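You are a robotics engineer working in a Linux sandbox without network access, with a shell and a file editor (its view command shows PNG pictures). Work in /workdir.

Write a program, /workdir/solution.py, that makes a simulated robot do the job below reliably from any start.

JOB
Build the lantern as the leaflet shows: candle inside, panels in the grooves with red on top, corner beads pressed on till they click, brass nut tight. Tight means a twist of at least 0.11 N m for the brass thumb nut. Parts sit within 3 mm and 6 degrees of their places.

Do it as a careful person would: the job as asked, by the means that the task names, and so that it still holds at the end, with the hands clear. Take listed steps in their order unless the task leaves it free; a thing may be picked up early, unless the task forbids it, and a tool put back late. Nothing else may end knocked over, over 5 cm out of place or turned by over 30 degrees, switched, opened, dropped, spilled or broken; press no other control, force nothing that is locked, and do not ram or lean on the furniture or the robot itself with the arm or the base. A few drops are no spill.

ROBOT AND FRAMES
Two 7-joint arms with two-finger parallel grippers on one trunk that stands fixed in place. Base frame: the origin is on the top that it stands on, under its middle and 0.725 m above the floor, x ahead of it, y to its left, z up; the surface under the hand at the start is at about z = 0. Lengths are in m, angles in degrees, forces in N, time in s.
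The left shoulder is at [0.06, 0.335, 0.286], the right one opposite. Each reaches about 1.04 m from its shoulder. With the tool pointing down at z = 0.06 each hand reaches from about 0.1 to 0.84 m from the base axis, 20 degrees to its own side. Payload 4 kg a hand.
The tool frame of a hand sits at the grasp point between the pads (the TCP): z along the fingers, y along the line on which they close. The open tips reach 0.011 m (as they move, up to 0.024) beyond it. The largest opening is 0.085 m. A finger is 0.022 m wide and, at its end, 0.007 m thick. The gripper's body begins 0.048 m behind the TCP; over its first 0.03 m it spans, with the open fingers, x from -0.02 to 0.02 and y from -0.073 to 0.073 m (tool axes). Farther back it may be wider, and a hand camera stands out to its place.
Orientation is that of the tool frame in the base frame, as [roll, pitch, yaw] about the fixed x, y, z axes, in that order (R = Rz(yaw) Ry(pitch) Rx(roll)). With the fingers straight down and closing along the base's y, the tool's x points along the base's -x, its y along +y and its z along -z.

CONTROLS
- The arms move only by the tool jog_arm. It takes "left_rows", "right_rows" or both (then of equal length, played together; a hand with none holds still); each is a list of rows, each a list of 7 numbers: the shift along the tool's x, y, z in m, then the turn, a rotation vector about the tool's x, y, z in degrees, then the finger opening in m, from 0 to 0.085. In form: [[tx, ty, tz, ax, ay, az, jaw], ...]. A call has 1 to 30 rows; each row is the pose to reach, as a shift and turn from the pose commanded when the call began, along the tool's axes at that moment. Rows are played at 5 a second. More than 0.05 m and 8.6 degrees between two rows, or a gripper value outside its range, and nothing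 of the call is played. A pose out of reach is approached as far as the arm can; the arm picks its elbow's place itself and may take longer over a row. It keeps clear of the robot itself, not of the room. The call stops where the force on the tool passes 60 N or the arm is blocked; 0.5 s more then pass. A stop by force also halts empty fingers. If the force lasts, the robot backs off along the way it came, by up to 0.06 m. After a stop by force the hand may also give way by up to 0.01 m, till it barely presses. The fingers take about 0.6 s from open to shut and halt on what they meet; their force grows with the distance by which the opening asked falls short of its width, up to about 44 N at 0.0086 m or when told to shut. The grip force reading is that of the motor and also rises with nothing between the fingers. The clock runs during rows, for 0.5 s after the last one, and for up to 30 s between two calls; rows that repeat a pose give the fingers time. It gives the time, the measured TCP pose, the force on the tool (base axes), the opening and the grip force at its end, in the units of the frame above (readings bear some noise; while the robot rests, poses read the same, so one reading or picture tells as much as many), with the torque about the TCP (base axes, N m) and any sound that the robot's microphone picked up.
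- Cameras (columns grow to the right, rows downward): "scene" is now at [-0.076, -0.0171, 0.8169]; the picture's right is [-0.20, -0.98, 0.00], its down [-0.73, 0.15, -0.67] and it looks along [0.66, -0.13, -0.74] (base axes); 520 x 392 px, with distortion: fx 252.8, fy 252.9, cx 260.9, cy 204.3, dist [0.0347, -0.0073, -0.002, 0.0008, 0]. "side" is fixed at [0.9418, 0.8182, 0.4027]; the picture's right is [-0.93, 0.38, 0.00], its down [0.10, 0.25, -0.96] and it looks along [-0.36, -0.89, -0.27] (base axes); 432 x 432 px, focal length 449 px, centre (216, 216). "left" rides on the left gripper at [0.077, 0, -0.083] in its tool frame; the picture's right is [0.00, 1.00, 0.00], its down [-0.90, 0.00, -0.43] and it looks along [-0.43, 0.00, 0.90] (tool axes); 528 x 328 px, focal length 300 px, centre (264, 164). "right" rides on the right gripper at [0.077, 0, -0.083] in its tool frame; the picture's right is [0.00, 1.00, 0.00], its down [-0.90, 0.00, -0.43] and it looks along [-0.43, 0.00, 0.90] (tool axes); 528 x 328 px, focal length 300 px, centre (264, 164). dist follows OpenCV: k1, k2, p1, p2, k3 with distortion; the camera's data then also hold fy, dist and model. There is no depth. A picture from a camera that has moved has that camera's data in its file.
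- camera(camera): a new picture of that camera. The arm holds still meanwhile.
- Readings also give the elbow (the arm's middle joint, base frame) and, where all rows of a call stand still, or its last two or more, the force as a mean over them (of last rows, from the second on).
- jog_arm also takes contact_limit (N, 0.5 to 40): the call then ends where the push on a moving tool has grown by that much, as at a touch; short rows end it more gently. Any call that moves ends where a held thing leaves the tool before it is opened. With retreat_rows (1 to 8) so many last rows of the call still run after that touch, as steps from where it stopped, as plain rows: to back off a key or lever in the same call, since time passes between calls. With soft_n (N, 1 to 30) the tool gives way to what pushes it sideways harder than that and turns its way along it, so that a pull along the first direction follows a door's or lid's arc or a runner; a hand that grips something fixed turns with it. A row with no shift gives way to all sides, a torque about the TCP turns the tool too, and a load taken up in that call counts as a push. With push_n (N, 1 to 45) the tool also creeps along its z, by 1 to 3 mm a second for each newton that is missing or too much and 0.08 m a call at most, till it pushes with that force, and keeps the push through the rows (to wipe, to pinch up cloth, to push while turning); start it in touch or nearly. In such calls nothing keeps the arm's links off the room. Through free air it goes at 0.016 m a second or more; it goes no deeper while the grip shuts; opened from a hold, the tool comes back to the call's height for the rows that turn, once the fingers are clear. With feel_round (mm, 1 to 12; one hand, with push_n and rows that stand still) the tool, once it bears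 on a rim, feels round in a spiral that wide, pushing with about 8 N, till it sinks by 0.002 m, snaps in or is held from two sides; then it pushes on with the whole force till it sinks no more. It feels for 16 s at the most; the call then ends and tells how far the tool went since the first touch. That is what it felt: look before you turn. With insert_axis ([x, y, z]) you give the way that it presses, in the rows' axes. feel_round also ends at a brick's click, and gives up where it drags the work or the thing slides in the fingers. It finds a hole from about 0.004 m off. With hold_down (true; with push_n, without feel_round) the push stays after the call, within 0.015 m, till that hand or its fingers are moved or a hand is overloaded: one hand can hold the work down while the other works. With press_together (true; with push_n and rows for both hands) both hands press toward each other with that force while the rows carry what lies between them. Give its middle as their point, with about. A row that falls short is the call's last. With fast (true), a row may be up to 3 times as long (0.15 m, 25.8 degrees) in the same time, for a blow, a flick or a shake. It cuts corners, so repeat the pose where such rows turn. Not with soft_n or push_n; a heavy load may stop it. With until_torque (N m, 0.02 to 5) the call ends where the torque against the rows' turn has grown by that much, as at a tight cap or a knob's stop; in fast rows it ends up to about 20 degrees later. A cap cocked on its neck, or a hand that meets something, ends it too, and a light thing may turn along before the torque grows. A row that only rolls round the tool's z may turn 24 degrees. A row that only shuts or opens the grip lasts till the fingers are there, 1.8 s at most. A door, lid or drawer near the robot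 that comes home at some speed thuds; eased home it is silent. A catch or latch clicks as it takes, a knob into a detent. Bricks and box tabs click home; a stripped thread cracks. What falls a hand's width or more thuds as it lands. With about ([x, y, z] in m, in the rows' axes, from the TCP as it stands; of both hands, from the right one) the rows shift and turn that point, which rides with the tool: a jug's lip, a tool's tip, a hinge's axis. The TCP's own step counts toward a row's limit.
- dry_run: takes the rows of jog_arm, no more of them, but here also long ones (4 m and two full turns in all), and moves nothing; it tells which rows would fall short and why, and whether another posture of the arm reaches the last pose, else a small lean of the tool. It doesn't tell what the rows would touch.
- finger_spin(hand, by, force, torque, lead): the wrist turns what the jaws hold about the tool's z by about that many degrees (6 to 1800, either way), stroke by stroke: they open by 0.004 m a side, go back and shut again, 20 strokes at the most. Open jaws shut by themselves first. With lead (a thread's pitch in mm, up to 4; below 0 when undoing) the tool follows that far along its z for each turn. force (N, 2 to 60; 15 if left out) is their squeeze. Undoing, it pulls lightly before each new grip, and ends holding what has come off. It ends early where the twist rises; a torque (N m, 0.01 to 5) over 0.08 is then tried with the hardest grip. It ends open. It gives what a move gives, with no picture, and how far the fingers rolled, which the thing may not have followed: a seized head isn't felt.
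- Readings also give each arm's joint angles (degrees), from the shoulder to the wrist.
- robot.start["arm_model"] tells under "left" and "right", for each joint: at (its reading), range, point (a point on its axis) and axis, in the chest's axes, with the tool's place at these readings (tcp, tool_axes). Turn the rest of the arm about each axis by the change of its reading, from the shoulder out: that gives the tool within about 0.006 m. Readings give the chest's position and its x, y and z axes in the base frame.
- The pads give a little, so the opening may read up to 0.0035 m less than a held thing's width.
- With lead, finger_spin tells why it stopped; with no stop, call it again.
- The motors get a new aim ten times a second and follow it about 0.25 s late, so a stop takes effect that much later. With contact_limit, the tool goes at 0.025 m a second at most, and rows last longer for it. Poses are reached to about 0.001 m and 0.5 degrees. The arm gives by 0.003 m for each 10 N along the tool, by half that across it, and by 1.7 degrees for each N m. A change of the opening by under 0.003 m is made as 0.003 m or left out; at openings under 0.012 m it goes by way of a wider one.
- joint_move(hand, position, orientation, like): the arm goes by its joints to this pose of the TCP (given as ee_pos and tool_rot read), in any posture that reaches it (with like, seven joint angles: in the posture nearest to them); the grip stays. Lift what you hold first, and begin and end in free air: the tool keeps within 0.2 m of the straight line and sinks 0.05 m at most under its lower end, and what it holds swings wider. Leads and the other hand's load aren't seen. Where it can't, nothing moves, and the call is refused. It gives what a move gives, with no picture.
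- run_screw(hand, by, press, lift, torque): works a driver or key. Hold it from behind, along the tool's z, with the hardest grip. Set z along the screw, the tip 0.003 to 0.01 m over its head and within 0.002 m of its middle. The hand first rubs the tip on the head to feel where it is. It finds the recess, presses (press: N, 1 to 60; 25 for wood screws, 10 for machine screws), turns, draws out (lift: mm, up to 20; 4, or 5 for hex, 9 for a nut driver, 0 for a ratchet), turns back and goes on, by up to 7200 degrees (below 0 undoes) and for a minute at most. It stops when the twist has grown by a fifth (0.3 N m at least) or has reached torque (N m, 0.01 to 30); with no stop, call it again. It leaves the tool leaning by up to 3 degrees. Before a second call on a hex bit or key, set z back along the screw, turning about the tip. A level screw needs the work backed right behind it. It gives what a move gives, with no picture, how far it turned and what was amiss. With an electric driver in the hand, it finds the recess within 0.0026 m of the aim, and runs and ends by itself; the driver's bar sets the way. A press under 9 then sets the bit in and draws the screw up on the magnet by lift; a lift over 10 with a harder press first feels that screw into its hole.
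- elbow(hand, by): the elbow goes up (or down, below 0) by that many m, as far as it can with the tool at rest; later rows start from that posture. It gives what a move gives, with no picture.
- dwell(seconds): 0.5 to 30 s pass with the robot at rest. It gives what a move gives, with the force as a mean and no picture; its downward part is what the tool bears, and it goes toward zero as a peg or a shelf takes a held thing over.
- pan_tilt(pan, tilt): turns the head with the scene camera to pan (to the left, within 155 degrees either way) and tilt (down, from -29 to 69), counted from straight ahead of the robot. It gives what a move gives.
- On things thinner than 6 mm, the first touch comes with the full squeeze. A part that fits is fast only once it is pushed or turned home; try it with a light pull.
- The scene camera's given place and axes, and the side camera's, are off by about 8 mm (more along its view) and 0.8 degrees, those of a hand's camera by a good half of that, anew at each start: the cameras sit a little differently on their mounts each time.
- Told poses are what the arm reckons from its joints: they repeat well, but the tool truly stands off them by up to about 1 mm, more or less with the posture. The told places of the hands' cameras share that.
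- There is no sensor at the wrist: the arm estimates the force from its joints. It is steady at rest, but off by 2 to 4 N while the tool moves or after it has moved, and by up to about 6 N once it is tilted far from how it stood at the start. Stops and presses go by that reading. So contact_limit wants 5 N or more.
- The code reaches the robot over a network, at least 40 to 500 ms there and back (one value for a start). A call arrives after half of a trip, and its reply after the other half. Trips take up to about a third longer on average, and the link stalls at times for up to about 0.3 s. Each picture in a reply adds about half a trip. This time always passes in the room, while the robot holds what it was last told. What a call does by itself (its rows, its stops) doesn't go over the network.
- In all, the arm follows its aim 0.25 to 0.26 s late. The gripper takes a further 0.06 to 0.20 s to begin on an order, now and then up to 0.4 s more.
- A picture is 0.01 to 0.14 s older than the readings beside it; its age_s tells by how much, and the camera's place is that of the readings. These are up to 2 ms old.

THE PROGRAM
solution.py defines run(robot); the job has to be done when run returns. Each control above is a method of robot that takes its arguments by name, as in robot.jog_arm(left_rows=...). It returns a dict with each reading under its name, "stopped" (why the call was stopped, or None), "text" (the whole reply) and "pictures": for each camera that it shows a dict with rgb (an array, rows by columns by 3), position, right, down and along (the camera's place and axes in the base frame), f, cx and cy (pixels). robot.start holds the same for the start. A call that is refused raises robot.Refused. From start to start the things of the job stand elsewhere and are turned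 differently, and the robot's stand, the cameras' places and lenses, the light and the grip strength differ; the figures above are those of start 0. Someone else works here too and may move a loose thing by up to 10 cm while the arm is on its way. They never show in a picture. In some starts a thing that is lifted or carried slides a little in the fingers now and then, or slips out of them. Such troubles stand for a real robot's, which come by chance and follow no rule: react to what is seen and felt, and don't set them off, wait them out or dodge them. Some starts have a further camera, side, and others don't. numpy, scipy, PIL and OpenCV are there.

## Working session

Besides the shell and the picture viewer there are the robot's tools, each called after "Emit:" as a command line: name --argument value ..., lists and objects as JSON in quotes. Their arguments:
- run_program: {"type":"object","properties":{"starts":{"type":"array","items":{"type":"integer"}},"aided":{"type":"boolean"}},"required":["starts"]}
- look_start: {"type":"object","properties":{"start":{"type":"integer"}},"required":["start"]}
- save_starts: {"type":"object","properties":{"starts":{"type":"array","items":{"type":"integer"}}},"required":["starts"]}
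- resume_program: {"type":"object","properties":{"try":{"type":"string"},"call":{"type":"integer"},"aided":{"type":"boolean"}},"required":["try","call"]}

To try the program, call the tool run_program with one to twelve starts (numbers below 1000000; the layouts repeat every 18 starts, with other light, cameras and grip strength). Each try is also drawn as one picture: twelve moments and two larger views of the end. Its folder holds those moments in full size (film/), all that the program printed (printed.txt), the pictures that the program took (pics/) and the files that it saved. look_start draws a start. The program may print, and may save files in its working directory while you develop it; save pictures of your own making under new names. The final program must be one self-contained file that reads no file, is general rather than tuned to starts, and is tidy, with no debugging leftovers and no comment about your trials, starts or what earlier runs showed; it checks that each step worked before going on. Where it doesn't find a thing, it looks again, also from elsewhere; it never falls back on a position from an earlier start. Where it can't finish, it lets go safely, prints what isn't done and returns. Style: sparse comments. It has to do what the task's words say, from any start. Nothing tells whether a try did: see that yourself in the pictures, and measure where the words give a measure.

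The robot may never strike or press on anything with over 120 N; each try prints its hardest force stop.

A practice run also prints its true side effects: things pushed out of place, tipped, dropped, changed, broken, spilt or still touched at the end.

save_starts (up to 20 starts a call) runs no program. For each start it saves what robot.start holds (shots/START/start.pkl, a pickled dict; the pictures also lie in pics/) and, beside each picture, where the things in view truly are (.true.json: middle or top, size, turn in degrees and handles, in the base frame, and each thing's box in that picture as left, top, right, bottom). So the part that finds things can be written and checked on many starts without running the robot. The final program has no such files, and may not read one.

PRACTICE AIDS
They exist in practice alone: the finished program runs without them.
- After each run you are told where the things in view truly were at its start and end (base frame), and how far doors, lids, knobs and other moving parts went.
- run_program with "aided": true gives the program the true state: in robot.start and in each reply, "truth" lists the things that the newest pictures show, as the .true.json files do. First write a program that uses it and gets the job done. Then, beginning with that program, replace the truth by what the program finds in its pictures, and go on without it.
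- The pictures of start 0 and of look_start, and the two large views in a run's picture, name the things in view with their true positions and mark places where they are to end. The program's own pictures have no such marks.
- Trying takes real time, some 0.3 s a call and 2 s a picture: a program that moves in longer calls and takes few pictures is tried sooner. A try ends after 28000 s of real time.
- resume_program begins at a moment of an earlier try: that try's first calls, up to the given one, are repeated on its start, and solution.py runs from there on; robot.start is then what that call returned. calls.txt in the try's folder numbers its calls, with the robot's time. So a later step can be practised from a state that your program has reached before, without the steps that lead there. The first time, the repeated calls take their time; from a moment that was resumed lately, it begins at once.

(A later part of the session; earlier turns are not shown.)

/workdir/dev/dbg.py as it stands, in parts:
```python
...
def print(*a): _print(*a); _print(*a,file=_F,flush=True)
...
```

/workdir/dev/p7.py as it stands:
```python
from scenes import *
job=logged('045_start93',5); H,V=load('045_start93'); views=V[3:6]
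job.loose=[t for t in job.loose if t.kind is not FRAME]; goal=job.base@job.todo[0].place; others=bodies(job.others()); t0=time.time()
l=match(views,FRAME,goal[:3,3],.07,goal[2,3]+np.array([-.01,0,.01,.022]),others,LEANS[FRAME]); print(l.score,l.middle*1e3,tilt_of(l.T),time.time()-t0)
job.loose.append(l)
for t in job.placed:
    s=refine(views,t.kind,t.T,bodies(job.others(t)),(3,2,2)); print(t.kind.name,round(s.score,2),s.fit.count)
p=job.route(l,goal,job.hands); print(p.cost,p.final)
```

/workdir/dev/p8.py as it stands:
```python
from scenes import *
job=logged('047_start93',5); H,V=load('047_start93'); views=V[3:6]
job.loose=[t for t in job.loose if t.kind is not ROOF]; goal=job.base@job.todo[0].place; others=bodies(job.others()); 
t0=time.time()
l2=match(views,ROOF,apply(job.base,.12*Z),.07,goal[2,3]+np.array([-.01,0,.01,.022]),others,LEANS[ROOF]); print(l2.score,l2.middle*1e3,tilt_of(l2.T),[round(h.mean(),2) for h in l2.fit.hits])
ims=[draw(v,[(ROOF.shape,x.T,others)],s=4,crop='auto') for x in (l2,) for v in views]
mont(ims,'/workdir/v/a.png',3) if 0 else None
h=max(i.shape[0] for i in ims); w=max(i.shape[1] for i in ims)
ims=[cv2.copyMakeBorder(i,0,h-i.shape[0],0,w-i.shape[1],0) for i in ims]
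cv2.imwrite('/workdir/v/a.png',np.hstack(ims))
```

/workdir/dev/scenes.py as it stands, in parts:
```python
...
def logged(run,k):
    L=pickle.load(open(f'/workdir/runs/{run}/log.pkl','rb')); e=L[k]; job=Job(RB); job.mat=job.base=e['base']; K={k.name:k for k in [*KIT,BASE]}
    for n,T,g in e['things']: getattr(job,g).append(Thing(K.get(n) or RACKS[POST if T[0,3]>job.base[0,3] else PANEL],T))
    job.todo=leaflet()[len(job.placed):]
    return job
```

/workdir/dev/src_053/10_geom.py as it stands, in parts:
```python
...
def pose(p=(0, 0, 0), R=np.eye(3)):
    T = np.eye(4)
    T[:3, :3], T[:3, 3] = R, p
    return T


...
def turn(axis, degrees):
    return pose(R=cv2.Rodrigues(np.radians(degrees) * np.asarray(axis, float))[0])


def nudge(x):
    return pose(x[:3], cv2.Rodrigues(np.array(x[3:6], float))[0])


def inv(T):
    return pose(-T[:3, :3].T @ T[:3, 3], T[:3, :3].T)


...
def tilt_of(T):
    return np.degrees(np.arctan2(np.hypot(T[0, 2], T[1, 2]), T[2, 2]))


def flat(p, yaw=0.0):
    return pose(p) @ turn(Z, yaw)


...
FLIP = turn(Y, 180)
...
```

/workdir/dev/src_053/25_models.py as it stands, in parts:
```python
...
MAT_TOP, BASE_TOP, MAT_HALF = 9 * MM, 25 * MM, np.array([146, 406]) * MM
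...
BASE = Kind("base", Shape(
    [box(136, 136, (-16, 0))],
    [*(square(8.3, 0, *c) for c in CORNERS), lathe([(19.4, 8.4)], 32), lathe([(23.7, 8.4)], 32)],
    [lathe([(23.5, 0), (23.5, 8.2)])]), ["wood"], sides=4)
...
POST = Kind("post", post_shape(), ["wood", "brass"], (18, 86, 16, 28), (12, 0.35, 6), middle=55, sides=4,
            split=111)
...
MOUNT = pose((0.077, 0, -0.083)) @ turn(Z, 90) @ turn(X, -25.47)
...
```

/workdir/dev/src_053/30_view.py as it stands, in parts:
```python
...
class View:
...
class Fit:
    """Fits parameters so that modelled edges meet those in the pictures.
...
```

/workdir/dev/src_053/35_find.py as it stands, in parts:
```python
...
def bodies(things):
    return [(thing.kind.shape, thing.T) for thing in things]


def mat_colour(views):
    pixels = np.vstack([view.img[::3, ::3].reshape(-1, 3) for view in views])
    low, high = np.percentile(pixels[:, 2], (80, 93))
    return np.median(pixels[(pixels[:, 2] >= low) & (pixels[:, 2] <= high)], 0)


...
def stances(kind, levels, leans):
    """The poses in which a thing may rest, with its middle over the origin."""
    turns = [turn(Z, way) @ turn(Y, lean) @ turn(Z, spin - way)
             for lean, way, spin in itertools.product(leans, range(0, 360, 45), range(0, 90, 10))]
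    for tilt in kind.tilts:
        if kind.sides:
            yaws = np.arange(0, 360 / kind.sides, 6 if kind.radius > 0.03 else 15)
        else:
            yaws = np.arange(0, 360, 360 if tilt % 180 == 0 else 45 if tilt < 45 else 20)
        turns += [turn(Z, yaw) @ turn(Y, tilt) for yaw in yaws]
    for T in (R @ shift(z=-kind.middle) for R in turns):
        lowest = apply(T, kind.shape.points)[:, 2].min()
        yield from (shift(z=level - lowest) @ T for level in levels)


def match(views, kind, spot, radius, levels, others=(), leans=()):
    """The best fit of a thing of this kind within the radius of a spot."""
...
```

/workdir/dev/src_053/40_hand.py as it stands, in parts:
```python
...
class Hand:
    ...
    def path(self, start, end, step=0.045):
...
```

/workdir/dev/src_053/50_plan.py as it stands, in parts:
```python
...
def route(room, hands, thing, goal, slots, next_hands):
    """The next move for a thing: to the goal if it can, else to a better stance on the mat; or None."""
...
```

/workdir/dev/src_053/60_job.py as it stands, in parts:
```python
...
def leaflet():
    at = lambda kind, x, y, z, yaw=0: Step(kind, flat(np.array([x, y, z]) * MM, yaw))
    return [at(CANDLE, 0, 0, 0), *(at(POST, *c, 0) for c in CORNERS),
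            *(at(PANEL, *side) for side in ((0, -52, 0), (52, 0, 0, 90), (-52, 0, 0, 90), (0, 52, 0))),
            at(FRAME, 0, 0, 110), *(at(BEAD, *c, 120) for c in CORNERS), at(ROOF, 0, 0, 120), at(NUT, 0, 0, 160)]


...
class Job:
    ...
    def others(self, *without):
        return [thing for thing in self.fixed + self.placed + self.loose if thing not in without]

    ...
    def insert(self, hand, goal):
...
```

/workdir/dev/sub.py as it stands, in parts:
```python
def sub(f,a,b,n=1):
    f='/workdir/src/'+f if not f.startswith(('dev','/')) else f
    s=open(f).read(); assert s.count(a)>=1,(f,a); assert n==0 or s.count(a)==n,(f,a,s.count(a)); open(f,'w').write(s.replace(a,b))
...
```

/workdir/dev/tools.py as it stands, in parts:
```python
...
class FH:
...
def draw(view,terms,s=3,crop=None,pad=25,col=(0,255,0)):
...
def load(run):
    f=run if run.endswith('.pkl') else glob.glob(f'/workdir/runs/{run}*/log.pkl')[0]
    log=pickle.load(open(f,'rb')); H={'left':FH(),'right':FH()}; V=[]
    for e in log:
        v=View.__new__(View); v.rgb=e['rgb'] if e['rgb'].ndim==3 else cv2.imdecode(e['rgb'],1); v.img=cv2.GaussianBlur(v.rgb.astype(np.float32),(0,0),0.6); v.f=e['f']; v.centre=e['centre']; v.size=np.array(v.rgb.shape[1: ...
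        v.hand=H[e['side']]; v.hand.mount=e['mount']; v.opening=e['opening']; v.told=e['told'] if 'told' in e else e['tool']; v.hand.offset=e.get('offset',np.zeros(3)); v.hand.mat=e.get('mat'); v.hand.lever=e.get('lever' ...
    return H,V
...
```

Emit:
run_program --starts '[135,136,137,138,139,140]'

```text
start 135: the program ran to its end; ended at 1052 s after 538 calls; force stops 0; side effects: none; picture: runs/053_start135/film.png
truly, at the start (base frame, m): battery candle middle [0.699, 0.218, 0.019], turned -95.0 degrees; grooved post middle [0.585, 0.355, 0.083], turned 90.0 degrees; grooved post middle [0.585, 0.415, 0.083], turned 90.0 degrees; grooved post middle [0.585, 0.475, 0.083], turned 90.0 degrees; grooved post middle [0.585, 0.535, 0.083], turned 90.0 degrees; red and blue panel middle [0.445, 0.364, 0.063], turned 180.0 degrees; red and blue panel middle [0.445, 0.42, 0.063], turned 180.0 degrees; red and blue panel middle [0.445, 0.476, 0.063], turned 180.0 degrees; red and blue panel middle [0.445, 0.532, 0.063], turned 180.0 degrees; top frame middle [0.33, 0.26, 0.038], turned -73.0 degrees; lantern roof middle [0.415, -0.122, 0.029], turned 162.0 degrees; red corner bead middle [0.59, 0.015, 0.019], turned 90.0 degrees; red corner bead middle [0.616, -0.185, 0.019], turned -99.0 degrees; red corner bead middle [0.61, -0.222, 0.019], turned -69.0 degrees; red corner bead middle [0.66, 0.119, 0.01], turned 60.0 degrees; brass thumb nut middle [0.632, -0.017, 0.024], turned 78.0 degrees
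truly, at the end (base frame, m): battery candle middle [0.499, 0.165, 0.056], turned 116.0 degrees; grooved post middle [0.552, 0.217, 0.085], turned 0.0 degrees; grooved post middle [0.552, 0.113, 0.085], turned 0.0 degrees; grooved post middle [0.448, 0.113, 0.085], turned 0.0 degrees; grooved post middle [0.448, 0.217, 0.085], turned 90.0 degrees; red and blue panel middle [0.499, 0.113, 0.079], turned 179.0 degrees; red and blue panel middle [0.552, 0.164, 0.079], turned 89.0 degrees; red and blue panel middle [0.448, 0.166, 0.079], turned 89.0 degrees; red and blue panel middle [0.501, 0.217, 0.079], turned 179.0 degrees; top frame middle [0.5, 0.165, 0.166], turned -91.0 degrees; lantern roof middle [0.5, 0.165, 0.165], turned 179.0 degrees; red corner bead middle [0.552, 0.113, 0.155], turned 90.0 degrees; red corner bead middle [0.448, 0.113, 0.155], turned -115.0 degrees; red corner bead middle [0.448, 0.217, 0.155], turned -38.0 degrees; red corner bead middle [0.552, 0.217, 0.155], turned 47.0 degrees; brass thumb nut middle [0.5, 0.165, 0.199], turned 88.0 degrees

start 136: the program ran to its end; ended at 1222 s after 528 calls; force stops 0; side effects: none; picture: runs/053_start136/film.png
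truly, at the start (base frame, m): battery candle middle [0.656, -0.103, 0.04], turned 113.0 degrees; grooved post middle [0.635, 0.205, 0.083], turned 90.0 degrees; grooved post middle [0.635, 0.265, 0.083], turned 90.0 degrees; grooved post middle [0.635, 0.325, 0.083], turned 90.0 degrees; grooved post middle [0.635, 0.385, 0.083], turned 90.0 degrees; red and blue panel middle [0.495, 0.214, 0.063], turned 180.0 degrees; red and blue panel middle [0.495, 0.27, 0.063], turned 180.0 degrees; red and blue panel middle [0.495, 0.326, 0.063], turned 180.0 degrees; red and blue panel middle [0.495, 0.382, 0.063], turned 180.0 degrees; top frame middle [0.49, -0.17, 0.04], turned 90.0 degrees; lantern roof middle [0.454, -0.366, 0.029], turned -100.0 degrees; red corner bead middle [0.602, -0.125, 0.019], turned -160.0 degrees; red corner bead middle [0.657, 0.06, 0.019], turned -162.0 degrees; red corner bead middle [0.638, -0.205, 0.019], turned 48.0 degrees; red corner bead middle [0.691, -0.277, 0.019], turned 162.0 degrees; brass thumb nut middle [0.577, -0.276, 0.024], turned 8.0 degrees
truly, at the end (base frame, m): battery candle middle [0.55, 0.015, 0.056], turned 128.0 degrees; grooved post middle [0.602, 0.067, 0.085], turned -180.0 degrees; grooved post middle [0.602, -0.037, 0.085], turned -180.0 degrees; grooved post middle [0.498, -0.037, 0.085], turned -180.0 degrees; grooved post middle [0.498, 0.067, 0.085], turned 90.0 degrees; red and blue panel middle [0.549, -0.037, 0.079], turned 179.0 degrees; red and blue panel middle [0.602, 0.014, 0.079], turned 89.0 degrees; red and blue panel middle [0.498, 0.016, 0.079], turned 89.0 degrees; red and blue panel middle [0.551, 0.067, 0.079], turned 179.0 degrees; top frame middle [0.55, 0.015, 0.166], turned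 89.0 degrees; lantern roof middle [0.55, 0.015, 0.165], turned -91.0 degrees; red corner bead middle [0.602, 0.067, 0.155], turned -160.0 degrees; red corner bead middle [0.498, 0.067, 0.155], turned -150.0 degrees; red corner bead middle [0.602, -0.037, 0.155], turned 63.0 degrees; red corner bead middle [0.498, -0.037, 0.155], turned -168.0 degrees; brass thumb nut middle [0.55, 0.015, 0.199], turned -15.0 degrees

start 137: the program ran to its end; ended at 1092 s after 546 calls; force stops 0; side effects: none; picture: runs/053_start137/film.png
truly, at the start (base frame, m): battery candle middle [0.549, 0.175, 0.04], turned 76.0 degrees; grooved post middle [0.635, 0.205, 0.083], turned 90.0 degrees; grooved post middle [0.635, 0.265, 0.083], turned 90.0 degrees; grooved post middle [0.635, 0.325, 0.083], turned 90.0 degrees; grooved post middle [0.635, 0.385, 0.083], turned 90.0 degrees; red and blue panel middle [0.495, 0.214, 0.063], turned 180.0 degrees; red and blue panel middle [0.495, 0.27, 0.063], turned 180.0 degrees; red and blue panel middle [0.495, 0.326, 0.063], turned 180.0 degrees; red and blue panel middle [0.495, 0.382, 0.063], turned 180.0 degrees; top frame middle [0.49, -0.17, 0.04], turned 90.0 degrees; lantern roof middle [0.441, -0.313, 0.029], turned -104.0 degrees; red corner bead middle [0.642, -0.081, 0.019], turned 125.0 degrees; red corner bead middle [0.711, -0.105, 0.01], turned -36.0 degrees; red corner bead middle [0.553, -0.373, 0.019], turned 25.0 degrees; red corner bead middle [0.672, -0.351, 0.019], turned 89.0 degrees; brass thumb nut middle [0.745, -0.422, 0.011], turned 179.0 degrees
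truly, at the end (base frame, m): battery candle middle [0.55, 0.014, 0.056], turned 106.0 degrees; grooved post middle [0.602, 0.067, 0.085], turned -180.0 degrees; grooved post middle [0.602, -0.037, 0.085], turned -180.0 degrees; grooved post middle [0.498, -0.037, 0.085], turned -180.0 degrees; grooved post middle [0.498, 0.067, 0.085], turned 91.0 degrees; red and blue panel middle [0.549, -0.037, 0.079], turned 179.0 degrees; red and blue panel middle [0.602, 0.014, 0.079], turned 89.0 degrees; red and blue panel middle [0.498, 0.016, 0.079], turned 89.0 degrees; red and blue panel middle [0.551, 0.067, 0.079], turned 179.0 degrees; top frame middle [0.55, 0.015, 0.166], turned 89.0 degrees; lantern roof middle [0.551, 0.015, 0.165], turned -91.0 degrees; red corner bead middle [0.602, 0.067, 0.155], turned 80.0 degrees; red corner bead middle [0.602, -0.037, 0.155], turned -6.0 degrees; red corner bead middle [0.498, -0.037, 0.155], turned 54.0 degrees; red corner bead middle [0.498, 0.067, 0.155], turned 135.0 degrees; brass thumb nut middle [0.55, 0.015, 0.199], turned -103.0 degrees

start 138: the program ran to its end; ended at 1043 s after 529 calls; force stops 0; side effects: none; picture: runs/053_start138/film.png
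truly, at the start (base frame, m): battery candle middle [0.718, 0.011, 0.034], turned 155.0 degrees; grooved post middle [0.635, 0.105, 0.083], turned 90.0 degrees; grooved post middle [0.635, 0.165, 0.083], turned 90.0 degrees; grooved post middle [0.635, 0.225, 0.083], turned 90.0 degrees; grooved post middle [0.635, 0.285, 0.083], turned 90.0 degrees; red and blue panel middle [0.495, 0.114, 0.063], turned 180.0 degrees; red and blue panel middle [0.495, 0.17, 0.063], turned 180.0 degrees; red and blue panel middle [0.495, 0.226, 0.063], turned 180.0 degrees; red and blue panel middle [0.495, 0.282, 0.063], turned 180.0 degrees; top frame middle [0.49, -0.27, 0.04], turned 90.0 degrees; lantern roof middle [0.424, -0.495, 0.029], turned -77.0 degrees; red corner bead middle [0.6, -0.224, 0.019], turned -90.0 degrees; red corner bead middle [0.578, 0.033, 0.019], turned -7.0 degrees; red corner bead middle [0.68, -0.074, 0.019], turned -74.0 degrees; red corner bead middle [0.606, -0.393, 0.019], turned -174.0 degrees; brass thumb nut middle [0.71, -0.142, 0.019], turned 144.0 degrees
truly, at the end (base frame, m): battery candle middle [0.55, -0.085, 0.056], turned 130.0 degrees; grooved post middle [0.602, -0.033, 0.085], turned -180.0 degrees; grooved post middle [0.602, -0.137, 0.085], turned -180.0 degrees; grooved post middle [0.498, -0.137, 0.085], turned 90.0 degrees; grooved post middle [0.498, -0.033, 0.085], turned 90.0 degrees; red and blue panel middle [0.549, -0.137, 0.079], turned 179.0 degrees; red and blue panel middle [0.602, -0.086, 0.079], turned -91.0 degrees; red and blue panel middle [0.498, -0.084, 0.079], turned 89.0 degrees; red and blue panel middle [0.551, -0.033, 0.079], turned 179.0 degrees; top frame middle [0.55, -0.085, 0.166], turned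 89.0 degrees; lantern roof middle [0.551, -0.085, 0.165], turned -91.0 degrees; red corner bead middle [0.602, -0.137, 0.155], turned -45.0 degrees; red corner bead middle [0.602, -0.033, 0.155], turned -141.0 degrees; red corner bead middle [0.498, -0.137, 0.155], turned -44.0 degrees; red corner bead middle [0.498, -0.033, 0.155], turned -143.0 degrees; brass thumb nut middle [0.55, -0.085, 0.199], turned 134.0 degrees

start 139: the program ran to its end; ended at 1215 s after 559 calls; force stops 0; side effects: none; picture: runs/053_start139/film.png
truly, at the start (base frame, m): battery candle middle [0.75, 0.109, 0.019], turned 94.0 degrees; grooved post middle [0.635, 0.205, 0.083], turned 90.0 degrees; grooved post middle [0.635, 0.265, 0.083], turned 90.0 degrees; grooved post middle [0.635, 0.325, 0.083], turned 90.0 degrees; grooved post middle [0.635, 0.385, 0.083], turned 90.0 degrees; red and blue panel middle [0.495, 0.214, 0.063], turned 180.0 degrees; red and blue panel middle [0.495, 0.27, 0.063], turned 180.0 degrees; red and blue panel middle [0.495, 0.326, 0.063], turned 180.0 degrees; red and blue panel middle [0.495, 0.382, 0.063], turned 180.0 degrees; top frame middle [0.49, -0.17, 0.04], turned 90.0 degrees; lantern roof middle [0.497, -0.378, 0.029], turned -4.0 degrees; red corner bead middle [0.64, -0.135, 0.019], turned 90.0 degrees; red corner bead middle [0.678, 0.049, 0.019], turned 111.0 degrees; red corner bead middle [0.589, -0.191, 0.019], turned -73.0 degrees; red corner bead middle [0.556, -0.271, 0.019], turned -30.0 degrees; brass thumb nut middle [0.631, -0.376, 0.024], turned -171.0 degrees
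truly, at the end (base frame, m): battery candle middle [0.551, 0.015, 0.056], turned -123.0 degrees; grooved post middle [0.602, 0.067, 0.085], turned -180.0 degrees; grooved post middle [0.602, -0.037, 0.085], turned -180.0 degrees; grooved post middle [0.498, -0.037, 0.085], turned -180.0 degrees; grooved post middle [0.498, 0.067, 0.085], turned 90.0 degrees; red and blue panel middle [0.549, -0.037, 0.079], turned 179.0 degrees; red and blue panel middle [0.602, 0.015, 0.079], turned 89.0 degrees; red and blue panel middle [0.498, 0.016, 0.079], turned 89.0 degrees; red and blue panel middle [0.551, 0.067, 0.079], turned 179.0 degrees; top frame middle [0.55, 0.015, 0.166], turned 89.0 degrees; lantern roof middle [0.55, 0.014, 0.165], turned -1.0 degrees; red corner bead middle [0.602, -0.037, 0.155], turned 105.0 degrees; red corner bead middle [0.602, 0.067, 0.155], turned 81.0 degrees; red corner bead middle [0.498, -0.037, 0.155], turned -58.0 degrees; red corner bead middle [0.498, 0.067, 0.155], turned 16.0 degrees; brass thumb nut middle [0.55, 0.015, 0.199], turned 167.0 degrees

start 140: the program ran to its end; ended at 1045 s after 546 calls; force stops 0; side effects: none; picture: runs/053_start140/film.png
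truly, at the start (base frame, m): battery candle middle [0.716, 0.09, 0.034], turned -168.0 degrees; grooved post middle [0.635, 0.155, 0.083], turned 90.0 degrees; grooved post middle [0.635, 0.215, 0.083], turned 90.0 degrees; grooved post middle [0.635, 0.275, 0.083], turned 90.0 degrees; grooved post middle [0.635, 0.335, 0.083], turned 90.0 degrees; red and blue panel middle [0.495, 0.164, 0.063], turned 180.0 degrees; red and blue panel middle [0.495, 0.22, 0.063], turned 180.0 degrees; red and blue panel middle [0.495, 0.276, 0.063], turned 180.0 degrees; red and blue panel middle [0.495, 0.332, 0.063], turned 180.0 degrees; top frame middle [0.472, -0.231, 0.04], turned -85.0 degrees; lantern roof middle [0.444, -0.434, 0.029], turned -147.0 degrees; red corner bead middle [0.651, -0.094, 0.019], turned 4.0 degrees; red corner bead middle [0.609, -0.224, 0.019], turned -139.0 degrees; red corner bead middle [0.672, -0.17, 0.019], turned 122.0 degrees; red corner bead middle [0.572, -0.439, 0.019], turned 161.0 degrees; brass thumb nut middle [0.583, -0.305, 0.024], turned 50.0 degrees
truly, at the end (base frame, m): battery candle middle [0.55, -0.034, 0.056], turned -154.0 degrees; grooved post middle [0.602, 0.017, 0.085], turned -180.0 degrees; grooved post middle [0.602, -0.087, 0.085], turned -180.0 degrees; grooved post middle [0.498, -0.087, 0.085], turned -180.0 degrees; grooved post middle [0.498, 0.017, 0.085], turned 90.0 degrees; red and blue panel middle [0.549, -0.087, 0.079], turned 179.0 degrees; red and blue panel middle [0.602, -0.036, 0.079], turned 89.0 degrees; red and blue panel middle [0.498, -0.034, 0.079], turned 89.0 degrees; red and blue panel middle [0.551, 0.017, 0.079], turned 179.0 degrees; top frame middle [0.55, -0.035, 0.166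], turned -91.0 degrees; lantern roof middle [0.55, -0.035, 0.165], turned 179.0 degrees; red corner bead middle [0.498, -0.087, 0.155], turned 15.0 degrees; red corner bead middle [0.602, -0.087, 0.155], turned -124.0 degrees; red corner bead middle [0.602, 0.017, 0.155], turned 136.0 degrees; red corner bead middle [0.498, 0.017, 0.155], turned -139.0 degrees; brass thumb nut middle [0.55, -0.035, 0.199], turned 28.0 degrees
```

Emit:
run_program --starts '[141,142,143,144,145,146]'

```text
start 141: the program ran to its end; ended at 1263 s after 622 calls; force stops 0; side effects: none; picture: runs/054_start141/film.png
truly, at the start (base frame, m): battery candle middle [0.748, 0.001, 0.019], turned 83.0 degrees; grooved post middle [0.635, 0.205, 0.083], turned 90.0 degrees; grooved post middle [0.635, 0.265, 0.083], turned 90.0 degrees; grooved post middle [0.635, 0.325, 0.083], turned 90.0 degrees; grooved post middle [0.635, 0.385, 0.083], turned 90.0 degrees; red and blue panel middle [0.495, 0.214, 0.063], turned 180.0 degrees; red and blue panel middle [0.495, 0.27, 0.063], turned 180.0 degrees; red and blue panel middle [0.495, 0.326, 0.063], turned 180.0 degrees; red and blue panel middle [0.495, 0.382, 0.063], turned 180.0 degrees; top frame middle [0.49, -0.17, 0.04], turned 90.0 degrees; lantern roof middle [0.438, -0.306, 0.029], turned -92.0 degrees; red corner bead middle [0.649, 0.033, 0.019], turned -17.0 degrees; red corner bead middle [0.706, -0.145, 0.01], turned -67.0 degrees; red corner bead middle [0.686, -0.276, 0.019], turned 107.0 degrees; red corner bead middle [0.671, -0.067, 0.019], turned -61.0 degrees; brass thumb nut middle [0.685, -0.321, 0.024], turned -165.0 degrees
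truly, at the end (base frame, m): battery candle middle [0.55, 0.016, 0.056], turned -87.0 degrees; grooved post middle [0.602, 0.067, 0.085], turned -90.0 degrees; grooved post middle [0.602, -0.037, 0.085], turned -180.0 degrees; grooved post middle [0.498, -0.037, 0.085], turned 180.0 degrees; grooved post middle [0.498, 0.067, 0.085], turned 90.0 degrees; red and blue panel middle [0.549, -0.037, 0.079], turned 179.0 degrees; red and blue panel middle [0.602, 0.014, 0.079], turned 89.0 degrees; red and blue panel middle [0.498, 0.016, 0.079], turned 89.0 degrees; red and blue panel middle [0.551, 0.067, 0.079], turned 179.0 degrees; top frame middle [0.55, 0.015, 0.166], turned 89.0 degrees; lantern roof middle [0.55, 0.015, 0.165], turned -91.0 degrees; red corner bead middle [0.498, 0.067, 0.155], turned 23.0 degrees; red corner bead middle [0.602, -0.037, 0.155], turned -38.0 degrees; red corner bead middle [0.498, -0.037, 0.155], turned 77.0 degrees; red corner bead middle [0.602, 0.067, 0.155], turned -107.0 degrees; brass thumb nut middle [0.55, 0.015, 0.199], turned 171.0 degrees
the post left the fingers; looking again

start 142: the program ran to its end; ended at 1288 s after 547 calls; force stops 0; side effects: none; picture: runs/054_start142/film.png
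truly, at the start (base frame, m): battery candle middle [0.658, -0.089, 0.04], turned -165.0 degrees; grooved post middle [0.635, 0.205, 0.083], turned 90.0 degrees; grooved post middle [0.635, 0.265, 0.083], turned 90.0 degrees; grooved post middle [0.635, 0.325, 0.083], turned 90.0 degrees; grooved post middle [0.635, 0.385, 0.083], turned 90.0 degrees; red and blue panel middle [0.495, 0.214, 0.063], turned 180.0 degrees; red and blue panel middle [0.495, 0.27, 0.063], turned 180.0 degrees; red and blue panel middle [0.495, 0.326, 0.063], turned 180.0 degrees; red and blue panel middle [0.495, 0.382, 0.063], turned 180.0 degrees; top frame middle [0.478, -0.141, 0.04], turned 1.0 degrees; lantern roof middle [0.447, -0.416, 0.027], turned -152.0 degrees; red corner bead middle [0.618, -0.141, 0.019], turned -172.0 degrees; red corner bead middle [0.692, -0.349, 0.019], turned 131.0 degrees; red corner bead middle [0.654, 0.003, 0.019], turned -114.0 degrees; red corner bead middle [0.61, -0.384, 0.019], turned -18.0 degrees; brass thumb nut middle [0.693, -0.182, 0.024], turned 129.0 degrees
truly, at the end (base frame, m): battery candle middle [0.55, 0.015, 0.056], turned -150.0 degrees; grooved post middle [0.602, 0.067, 0.085], turned 180.0 degrees; grooved post middle [0.602, -0.037, 0.085], turned 180.0 degrees; grooved post middle [0.498, -0.037, 0.085], turned -180.0 degrees; grooved post middle [0.498, 0.067, 0.085], turned 90.0 degrees; red and blue panel middle [0.549, -0.037, 0.079], turned 179.0 degrees; red and blue panel middle [0.602, 0.014, 0.079], turned 89.0 degrees; red and blue panel middle [0.498, 0.016, 0.079], turned 89.0 degrees; red and blue panel middle [0.551, 0.067, 0.079], turned 179.0 degrees; top frame middle [0.55, 0.015, 0.166],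 turned -1.0 degrees; lantern roof middle [0.55, 0.015, 0.165], turned 179.0 degrees; red corner bead middle [0.602, 0.067, 0.155], turned -142.0 degrees; red corner bead middle [0.498, 0.067, 0.155], turned 176.0 degrees; red corner bead middle [0.602, -0.037, 0.155], turned -99.0 degrees; red corner bead middle [0.498, -0.037, 0.155], turned 13.0 degrees; brass thumb nut middle [0.55, 0.015, 0.199], turned 91.0 degrees
the top frame is not where it was; looking again

start 143: the program ran to its end; ended at 1084 s after 543 calls; force stops 0; side effects: none; picture: runs/054_start143/film.png
truly, at the start (base frame, m): battery candle middle [0.686, -0.125, 0.04], turned -39.0 degrees; grooved post middle [0.635, 0.105, 0.083], turned 90.0 degrees; grooved post middle [0.635, 0.165, 0.083], turned 90.0 degrees; grooved post middle [0.635, 0.225, 0.083], turned 90.0 degrees; grooved post middle [0.635, 0.285, 0.083], turned 90.0 degrees; red and blue panel middle [0.495, 0.114, 0.063], turned 180.0 degrees; red and blue panel middle [0.495, 0.17, 0.063], turned 180.0 degrees; red and blue panel middle [0.495, 0.226, 0.063], turned 180.0 degrees; red and blue panel middle [0.495, 0.282, 0.063], turned 180.0 degrees; top frame middle [0.49, -0.27, 0.04], turned 90.0 degrees; lantern roof middle [0.464, -0.41, 0.029], turned -10.0 degrees; red corner bead middle [0.587, -0.234, 0.019], turned 107.0 degrees; red corner bead middle [0.566, -0.455, 0.019], turned 107.0 degrees; red corner bead middle [0.689, -0.423, 0.019], turned -13.0 degrees; red corner bead middle [0.578, -0.38, 0.019], turned 97.0 degrees; brass thumb nut middle [0.593, -0.335, 0.024], turned -39.0 degrees
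truly, at the end (base frame, m): battery candle middle [0.55, -0.085, 0.056], turned -24.0 degrees; grooved post middle [0.602, -0.033, 0.085], turned -180.0 degrees; grooved post middle [0.602, -0.137, 0.085], turned -180.0 degrees; grooved post middle [0.498, -0.137, 0.085], turned 90.0 degrees; grooved post middle [0.498, -0.033, 0.085], turned 90.0 degrees; red and blue panel middle [0.549, -0.137, 0.079], turned 179.0 degrees; red and blue panel middle [0.602, -0.086, 0.079], turned -91.0 degrees; red and blue panel middle [0.498, -0.084, 0.079], turned 89.0 degrees; red and blue panel middle [0.551, -0.033, 0.079], turned 179.0 degrees; top frame middle [0.55, -0.085, 0.166], turned 89.0 degrees; lantern roof middle [0.55, -0.085, 0.165], turned -1.0 degrees; red corner bead middle [0.602, -0.033, 0.155], turned 108.0 degrees; red corner bead middle [0.498, -0.137, 0.155], turned 152.0 degrees; red corner bead middle [0.498, -0.033, 0.155], turned 18.0 degrees; red corner bead middle [0.602, -0.137, 0.155], turned 82.0 degrees; brass thumb nut middle [0.55, -0.085, 0.199], turned -60.0 degrees
the bead is not where it was; looking again

start 144: the program ran to its end; ended at 1295 s after 563 calls; force stops 0; side effects: none; picture: runs/054_start144/film.png
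truly, at the start (base frame, m): battery candle middle [0.683, 0.057, 0.04], turned -102.0 degrees; grooved post middle [0.635, 0.155, 0.083], turned 90.0 degrees; grooved post middle [0.635, 0.215, 0.083], turned 90.0 degrees; grooved post middle [0.635, 0.275, 0.083], turned 90.0 degrees; grooved post middle [0.635, 0.335, 0.083], turned 90.0 degrees; red and blue panel middle [0.495, 0.164, 0.063], turned 180.0 degrees; red and blue panel middle [0.495, 0.22, 0.063], turned 180.0 degrees; red and blue panel middle [0.495, 0.276, 0.063], turned 180.0 degrees; red and blue panel middle [0.495, 0.332, 0.063], turned 180.0 degrees; top frame middle [0.49, -0.22, 0.04], turned 90.0 degrees; lantern roof middle [0.509, -0.409, 0.029], turned -48.0 degrees; red corner bead middle [0.61, -0.153, 0.019], turned 95.0 degrees; red corner bead middle [0.595, -0.215, 0.019], turned 176.0 degrees; red corner bead middle [0.71, -0.317, 0.01], turned 100.0 degrees; red corner bead middle [0.665, -0.106, 0.019], turned 15.0 degrees; brass thumb nut middle [0.602, -0.434, 0.024], turned 44.0 degrees
truly, at the end (base frame, m): battery candle middle [0.55, -0.035, 0.056], turned -103.0 degrees; grooved post middle [0.602, 0.017, 0.085], turned -180.0 degrees; grooved post middle [0.602, -0.087, 0.085], turned -180.0 degrees; grooved post middle [0.498, -0.087, 0.085], turned -180.0 degrees; grooved post middle [0.498, 0.017, 0.085], turned 90.0 degrees; red and blue panel middle [0.549, -0.087, 0.079], turned 179.0 degrees; red and blue panel middle [0.602, -0.036, 0.079], turned 89.0 degrees; red and blue panel middle [0.498, -0.034, 0.079], turned 89.0 degrees; red and blue panel middle [0.551, 0.017, 0.079], turned 179.0 degrees; top frame middle [0.55, -0.035, 0.166], turned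 89.0 degrees; lantern roof middle [0.55, -0.034, 0.165], turned -2.0 degrees; red corner bead middle [0.602, -0.087, 0.155], turned 154.0 degrees; red corner bead middle [0.498, -0.087, 0.155], turned -169.0 degrees; red corner bead middle [0.498, 0.017, 0.155], turned 145.0 degrees; red corner bead middle [0.602, 0.017, 0.155], turned -135.0 degrees; brass thumb nut middle [0.55, -0.035, 0.199], turned 35.0 degrees
the roof is not where it was; looking again
the roof left the fingers; looking again

start 145: the program ran to its end; ended at 816 s after 357 calls; force stops 0; side effects: none; picture: runs/054_start145/film.png
truly, at the start (base frame, m): battery candle middle [0.741, 0.221, 0.019], turned 94.0 degrees; grooved post middle [0.635, 0.205, 0.083], turned 90.0 degrees; grooved post middle [0.635, 0.265, 0.083], turned 90.0 degrees; grooved post middle [0.635, 0.325, 0.083], turned 90.0 degrees; grooved post middle [0.635, 0.385, 0.083], turned 90.0 degrees; red and blue panel middle [0.495, 0.214, 0.063], turned 180.0 degrees; red and blue panel middle [0.495, 0.27, 0.063], turned 180.0 degrees; red and blue panel middle [0.495, 0.326, 0.063], turned 180.0 degrees; red and blue panel middle [0.495, 0.382, 0.063], turned 180.0 degrees; top frame middle [0.47, -0.189, 0.04], turned 109.0 degrees; lantern roof middle [0.473, -0.405, 0.028], turned 35.0 degrees; red corner bead middle [0.586, -0.088, 0.019], turned -132.0 degrees; red corner bead middle [0.69, -0.046, 0.019], turned 12.0 degrees; red corner bead middle [0.665, 0.043, 0.019], turned 17.0 degrees; red corner bead middle [0.693, -0.168, 0.019], turned 10.0 degrees; brass thumb nut middle [0.71, -0.324, 0.015], turned -103.0 degrees
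truly, at the end (base frame, m): battery candle middle [0.55, 0.015, 0.056], turned 124.0 degrees; grooved post middle [0.602, 0.067, 0.085], turned 180.0 degrees; grooved post middle [0.602, -0.037, 0.085], turned -180.0 degrees; grooved post middle [0.498, -0.037, 0.085], turned -180.0 degrees; grooved post middle [0.499, 0.045, 0.034], turned -136.0 degrees; red and blue panel middle [0.495, 0.214, 0.063], turned -180.0 degrees; red and blue panel middle [0.495, 0.27, 0.063], turned -180.0 degrees; red and blue panel middle [0.495, 0.326, 0.063], turned -180.0 degrees; red and blue panel middle [0.495, 0.382, 0.063], turned -180.0 degrees; top frame middle [0.47, -0.189, 0.04], turned 109.0 degrees; lantern roof middle [0.473, -0.405, 0.028], turned 35.0 degrees; red corner bead middle [0.586, -0.088, 0.019], turned -132.0 degrees; red corner bead middle [0.69, -0.046, 0.019], turned 12.0 degrees; red corner bead middle [0.61, -0.305, 0.019], turned -14.0 degrees; red corner bead middle [0.693, -0.168, 0.019], turned 9.0 degrees; brass thumb nut middle [0.71, -0.324, 0.015], turned -103.0 degrees
the post left the fingers; looking again
no post was found
not done: post, panel, panel, panel, panel, top frame, bead, bead, bead, bead, roof, nut

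start 146: the program ran to its end; ended at 1127 s after 579 calls; force stops 0; side effects: none; picture: runs/054_start146/film.png
truly, at the start (base frame, m): battery candle middle [0.512, 0.032, 0.04], turned -126.0 degrees; grooved post middle [0.635, 0.105, 0.083], turned 90.0 degrees; grooved post middle [0.635, 0.165, 0.083], turned 90.0 degrees; grooved post middle [0.635, 0.225, 0.083], turned 90.0 degrees; grooved post middle [0.635, 0.285, 0.083], turned 90.0 degrees; red and blue panel middle [0.495, 0.114, 0.063], turned 180.0 degrees; red and blue panel middle [0.495, 0.17, 0.063], turned 180.0 degrees; red and blue panel middle [0.495, 0.226, 0.063], turned 180.0 degrees; red and blue panel middle [0.495, 0.282, 0.063], turned 180.0 degrees; top frame middle [0.501, -0.26, 0.04], turned -92.0 degrees; lantern roof middle [0.472, -0.44, 0.029], turned 75.0 degrees; red corner bead middle [0.646, -0.117, 0.019], turned -125.0 degrees; red corner bead middle [0.665, -0.177, 0.019], turned 160.0 degrees; red corner bead middle [0.679, -0.341, 0.019], turned -142.0 degrees; red corner bead middle [0.62, -0.474, 0.019], turned -163.0 degrees; brass thumb nut middle [0.708, -0.409, 0.015], turned -68.0 degrees
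truly, at the end (base frame, m): battery candle middle [0.551, -0.085, 0.056], turned -141.0 degrees; grooved post middle [0.602, -0.033, 0.085], turned -180.0 degrees; grooved post middle [0.602, -0.137, 0.085], turned -180.0 degrees; grooved post middle [0.498, -0.137, 0.085], turned 90.0 degrees; grooved post middle [0.498, -0.033, 0.085], turned 90.0 degrees; red and blue panel middle [0.549, -0.137, 0.079], turned 179.0 degrees; red and blue panel middle [0.602, -0.086, 0.079], turned -91.0 degrees; red and blue panel middle [0.498, -0.084, 0.079], turned 89.0 degrees; red and blue panel middle [0.551, -0.033, 0.079], turned 179.0 degrees; top frame middle [0.55, -0.085, 0.166], turned -91.0 degrees; lantern roof middle [0.55, -0.085, 0.165], turned 89.0 degrees; red corner bead middle [0.602, -0.137, 0.155], turned -110.0 degrees; red corner bead middle [0.602, -0.033, 0.155], turned 99.0 degrees; red corner bead middle [0.498, -0.137, 0.155], turned -111.0 degrees; red corner bead middle [0.498, -0.033, 0.155], turned -117.0 degrees; brass thumb nut middle [0.55, -0.085, 0.199], turned -91.0 degrees
the panel left the fingers; looking again
```

```bash
cd /workdir/runs/054_start145; ls; ls pics | tail -64 | grep png | tr '\n' ' '; awk 'NR>225 && NR<275' calls.txt | awk '{printf "%s:%s:%s ",$1,$2,substr($4,1,3)}'
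```

```text
calls.txt
film
film.png
pics
printed.txt
solution.py
331_right.png 333_right.png 336_right.png 338_right.png 340_right.png 343_left.png 345_left.png 347_left.png 350_left.png 352_left.png 354_left.png 357_right.png 359_right.png 361_right.png 363_right.png 365_right.png 367_right.png 371_left.png 373_left.png 375_left.png 377_left.png 379_left.png 381_left.png 384_right.png 386_right.png 388_right.png 391_right.png 393_right.png 395_right.png 398_left.png 400_left.png 402_left.png 226:457.6:jog 227:458.9:jog 228:459.2:cam 229:463.3:jog 230:463.6:cam 231:466.5:jog 232:467.8:jog 233:468.2:cam 234:471.2:jog 235:471.6:cam 236:476.4:jog 237:477.4:jog 238:478.6:jog 239:479.6:jog 240:480.7:jog 241:482.2:jog 242:483.7:jog 243:487.2:jog 244:488.9:jog 245:490.5:jog 246:492.1:jog 247:494.2:jog 248:494.6:cam 249:496.8:jog 250:497.2:cam 251:499.2:jog 252:499.6:cam 253:511.6:jog 254:512.0:cam 255:515.0:jog 256:515.4:cam 257:517.8:jog 258:518.2:cam 259:522.2:jog 260:523.7:jog 261:524.1:cam 262:526.3:jog 263:526.7:cam 264:528.9:jog 265:529.3:cam 266:550.2:jog 267:550.6:cam 268:552.9:jog 269:553.2:cam 270:556.2:jog 271:556.6:cam 272:560.8:jog 273:562.1:jog 274:562.4:cam 
```

```bash
cd /workdir/runs/054_start145; ls pics/*.png | xargs -n1 basename | awk -F_ '$1>265 && $1<335' | tr '\n' ' '; python3 - <<'E'
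import cv2,glob,numpy as np
fs=sorted(f for f in glob.glob('pics/*.png')); 
n=len(fs); print(n)
sel=fs[-57:-51]
print(sel)
ims=[cv2.imread(f) for f in sel]
cv2.imwrite('/workdir/v/a.png',np.vstack([np.hstack(ims[:3]),np.hstack(ims[3:])]))
E
grep -c camera calls.txt; awk '$4=="camera"{n++; if($1>=248) m++} END{print n,m}' calls.txt; cat pics/331_right.json | head -c 600
```

```text
266_left.png 268_left.png 271_left.png 273_left.png 287_left.png 289_left.png 291_left.png 294_left.png 296_left.png 298_left.png 301_right.png 303_right.png 305_right.png 308_right.png 310_right.png 312_right.png 315_left.png 317_left.png 319_left.png 322_left.png 324_left.png 326_left.png 329_right.png 331_right.png 333_right.png 116
['pics/253_left.png', 'pics/263_left.png', 'pics/266_left.png', 'pics/268_left.png', 'pics/271_left.png', 'pics/273_left.png']
112
112 51
{"position": [0.6237, -0.2002, 0.4162], "right": [0.0035, -1.0, -0.0007], "down": [-0.9965, -0.0034, -0.0829], "along": [0.0829, 0.001, -0.9965], "f": 299.5, "cx": 264.0, "cy": 164.0, "age_s": 0.039}
```

```bash
cd /workdir/runs/054_start145; python3 - <<'E'
import cv2,glob,numpy as np
ims=[cv2.imread(f'pics/{k}_left.png') for k in (287,289,291,294,296,298)]
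cv2.imwrite('/workdir/v/a.png',np.vstack([np.hstack(ims[:3]),np.hstack(ims[3:])]))
E
```

```text
(no output)
```

View /workdir/v/a.png

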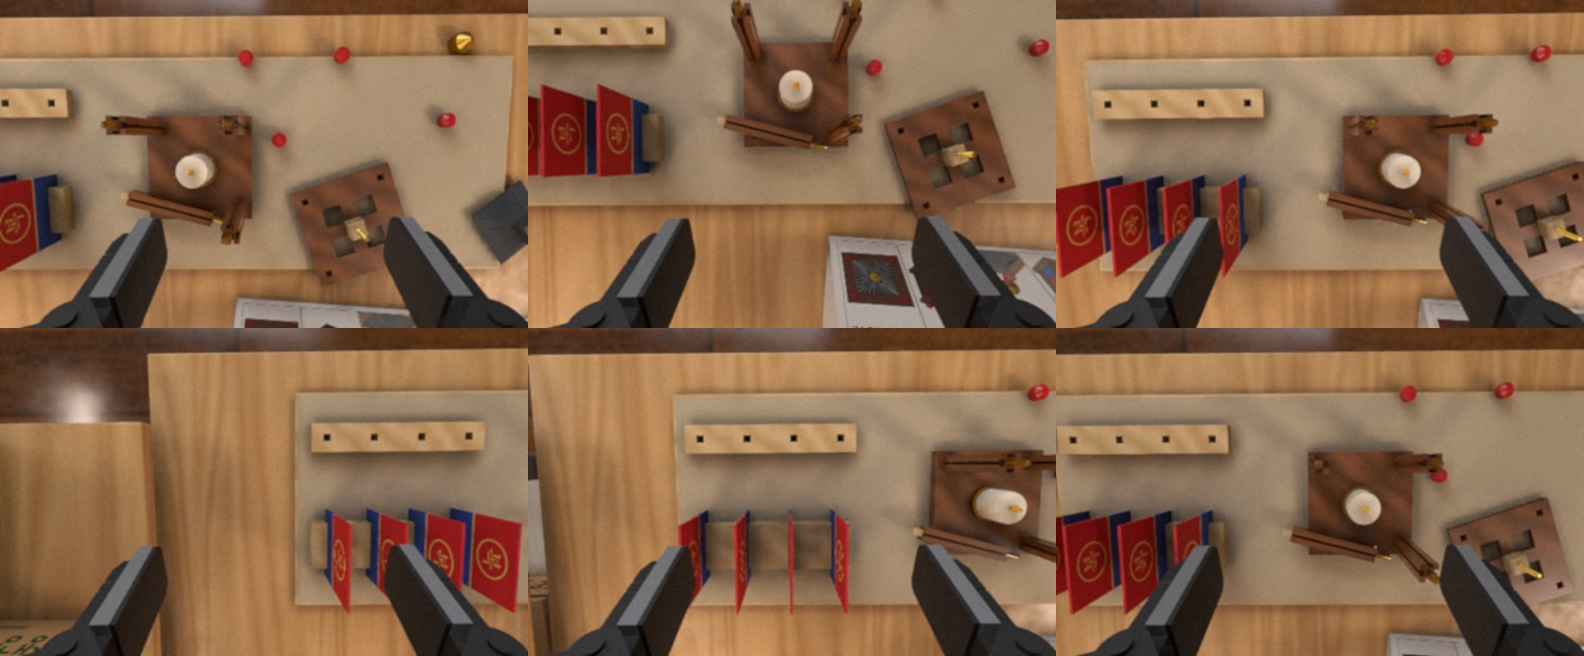

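```bash
cd /workdir; python3 - <<'E'
import sys; sys.path.insert(0,'dev')
from sub import sub
sub('35_find.py','''    turns = [turn(Z, way) @ turn(Y, lean) @ turn(Z, spin - way)
             for lean, way, spin in itertools.product(leans, range(0, 360, 45), range(0, 90, 10))]
''','''    ways, rolls = (range(0, 360, 6), [0]) if kind is POST else (range(0, 360, 45), range(0, 90, 10))
    turns = [turn(Z, way) @ turn(Y, lean) @ turn(Z, roll) for lean, way, roll in itertools.product(leans, ways, rolls)]
''')
E
cd dev; cat > raw.py <<'E'
from scenes import *
import json
def raw_view(f,h):
    j=json.load(open(f.replace('.png','.json'))); j['rgb']=cv2.imread(f)[:,:,::-1]; h.at=np.eye(4); return View(j,h)
def raw(run,side,B):
    h=FH(); fs=sorted(glob.glob(f'/workdir/runs/{run}/pics/*_{side}.png'))[1:]; V=[raw_view(f,h) for f in fs[:10]]; h.mat=mat_colour(V[:3])
    def sc(x):
        h.mount=MOUNT@nudge(x[:6]); return [(v,BASE.shape,pose(x[6:9])@B@turn(Z,np.degrees(x[9])),()) for v in V]
    fit=Fit(sc,[0.005]*3+[0.015]*3+[0.008,0.008,0.0004,0.04],(16,12,8,5,3,2,2)); B=sc(fit.x)[0][2]
    return h,B,fit.quality
def case145():
    h,B,q=raw('054_start145','left',flat((.55,.015,BASE_TOP)))
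    views=[raw_view(f'/workdir/runs/054_start145/pics/{k}_left.png',h) for k in (287,289,291)]
    job=logged('050_start127',60); job.loose+= [t for t in job.placed[4:]if t.kind is not POST and 0]; job.placed=job.placed[:4]; job.loose=[t for t in job.loose if t.kind is not POST]
    for t in job.fixed[:1]+job.placed: t.T=B@inv(job.base)@t.T
    job.base=B; job.todo=leaflet()[4:]
    return job,views
E
cat > p12.py <<'E'
from raw import *
job,views=case145(); others=bodies(job.others()); print([t.kind.name for t in job.placed])
for leans in [(90,),(82,90,98)]:
    t0=time.time(); l=match(views,POST,job.base[:3,3],.1,[BASE_TOP],others,leans); print(l.score,l.fit.quality,l.middle*1e3,tilt_of(l.T),time.time()-t0)
ims=[draw(v,[(POST.shape,l.T,others)],s=4,crop='auto') for v in views]
h=max(i.shape[0] for i in ims)
cv2.imwrite('/workdir/v/a.png',np.hstack([cv2.copyMakeBorder(i,0,h-i.shape[0],0,4,0) for i in ims]))
job.loose.append(l); G=job.base@job.todo[0].place; t0=time.time(); p=job.route(l,G,job.hands); print(p and (p.cost,p.final,p.hand.side,tilt_of(p.start@p.grasp@FLIP)),time.time()-t0)
E
python3 p12.py; python3 p7.py | head -1; python3 p8.py >/dev/null; python3 p12.py >/dev/null;  sed -i '/^ims=\|^h=max\|^cv2\|^mont/d' p8.py; python3 p8.py
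```

```text
['candle', 'post', 'post', 'post']
0.7503337592946174 0.7617312341193457 [497.98  51.42  35.48] 89.65684672790805 13.380019903182983
0.7503337592946174 0.7617312341193457 [497.98  51.42  35.48] 89.65684672790805 41.853018045425415
(np.float64(18.769449876158735), False, 'right', np.float64(6.511772690291552)) 3.391491174697876
0.7998637266364506 [502.24  -0.26 158.62] 14.06549345865446 13.580922842025757
0.584160143011364 [496.92  -8.94 189.44] 60.20042168244083 [np.float64(0.6), np.float64(0.58), np.float64(0.6)]
```

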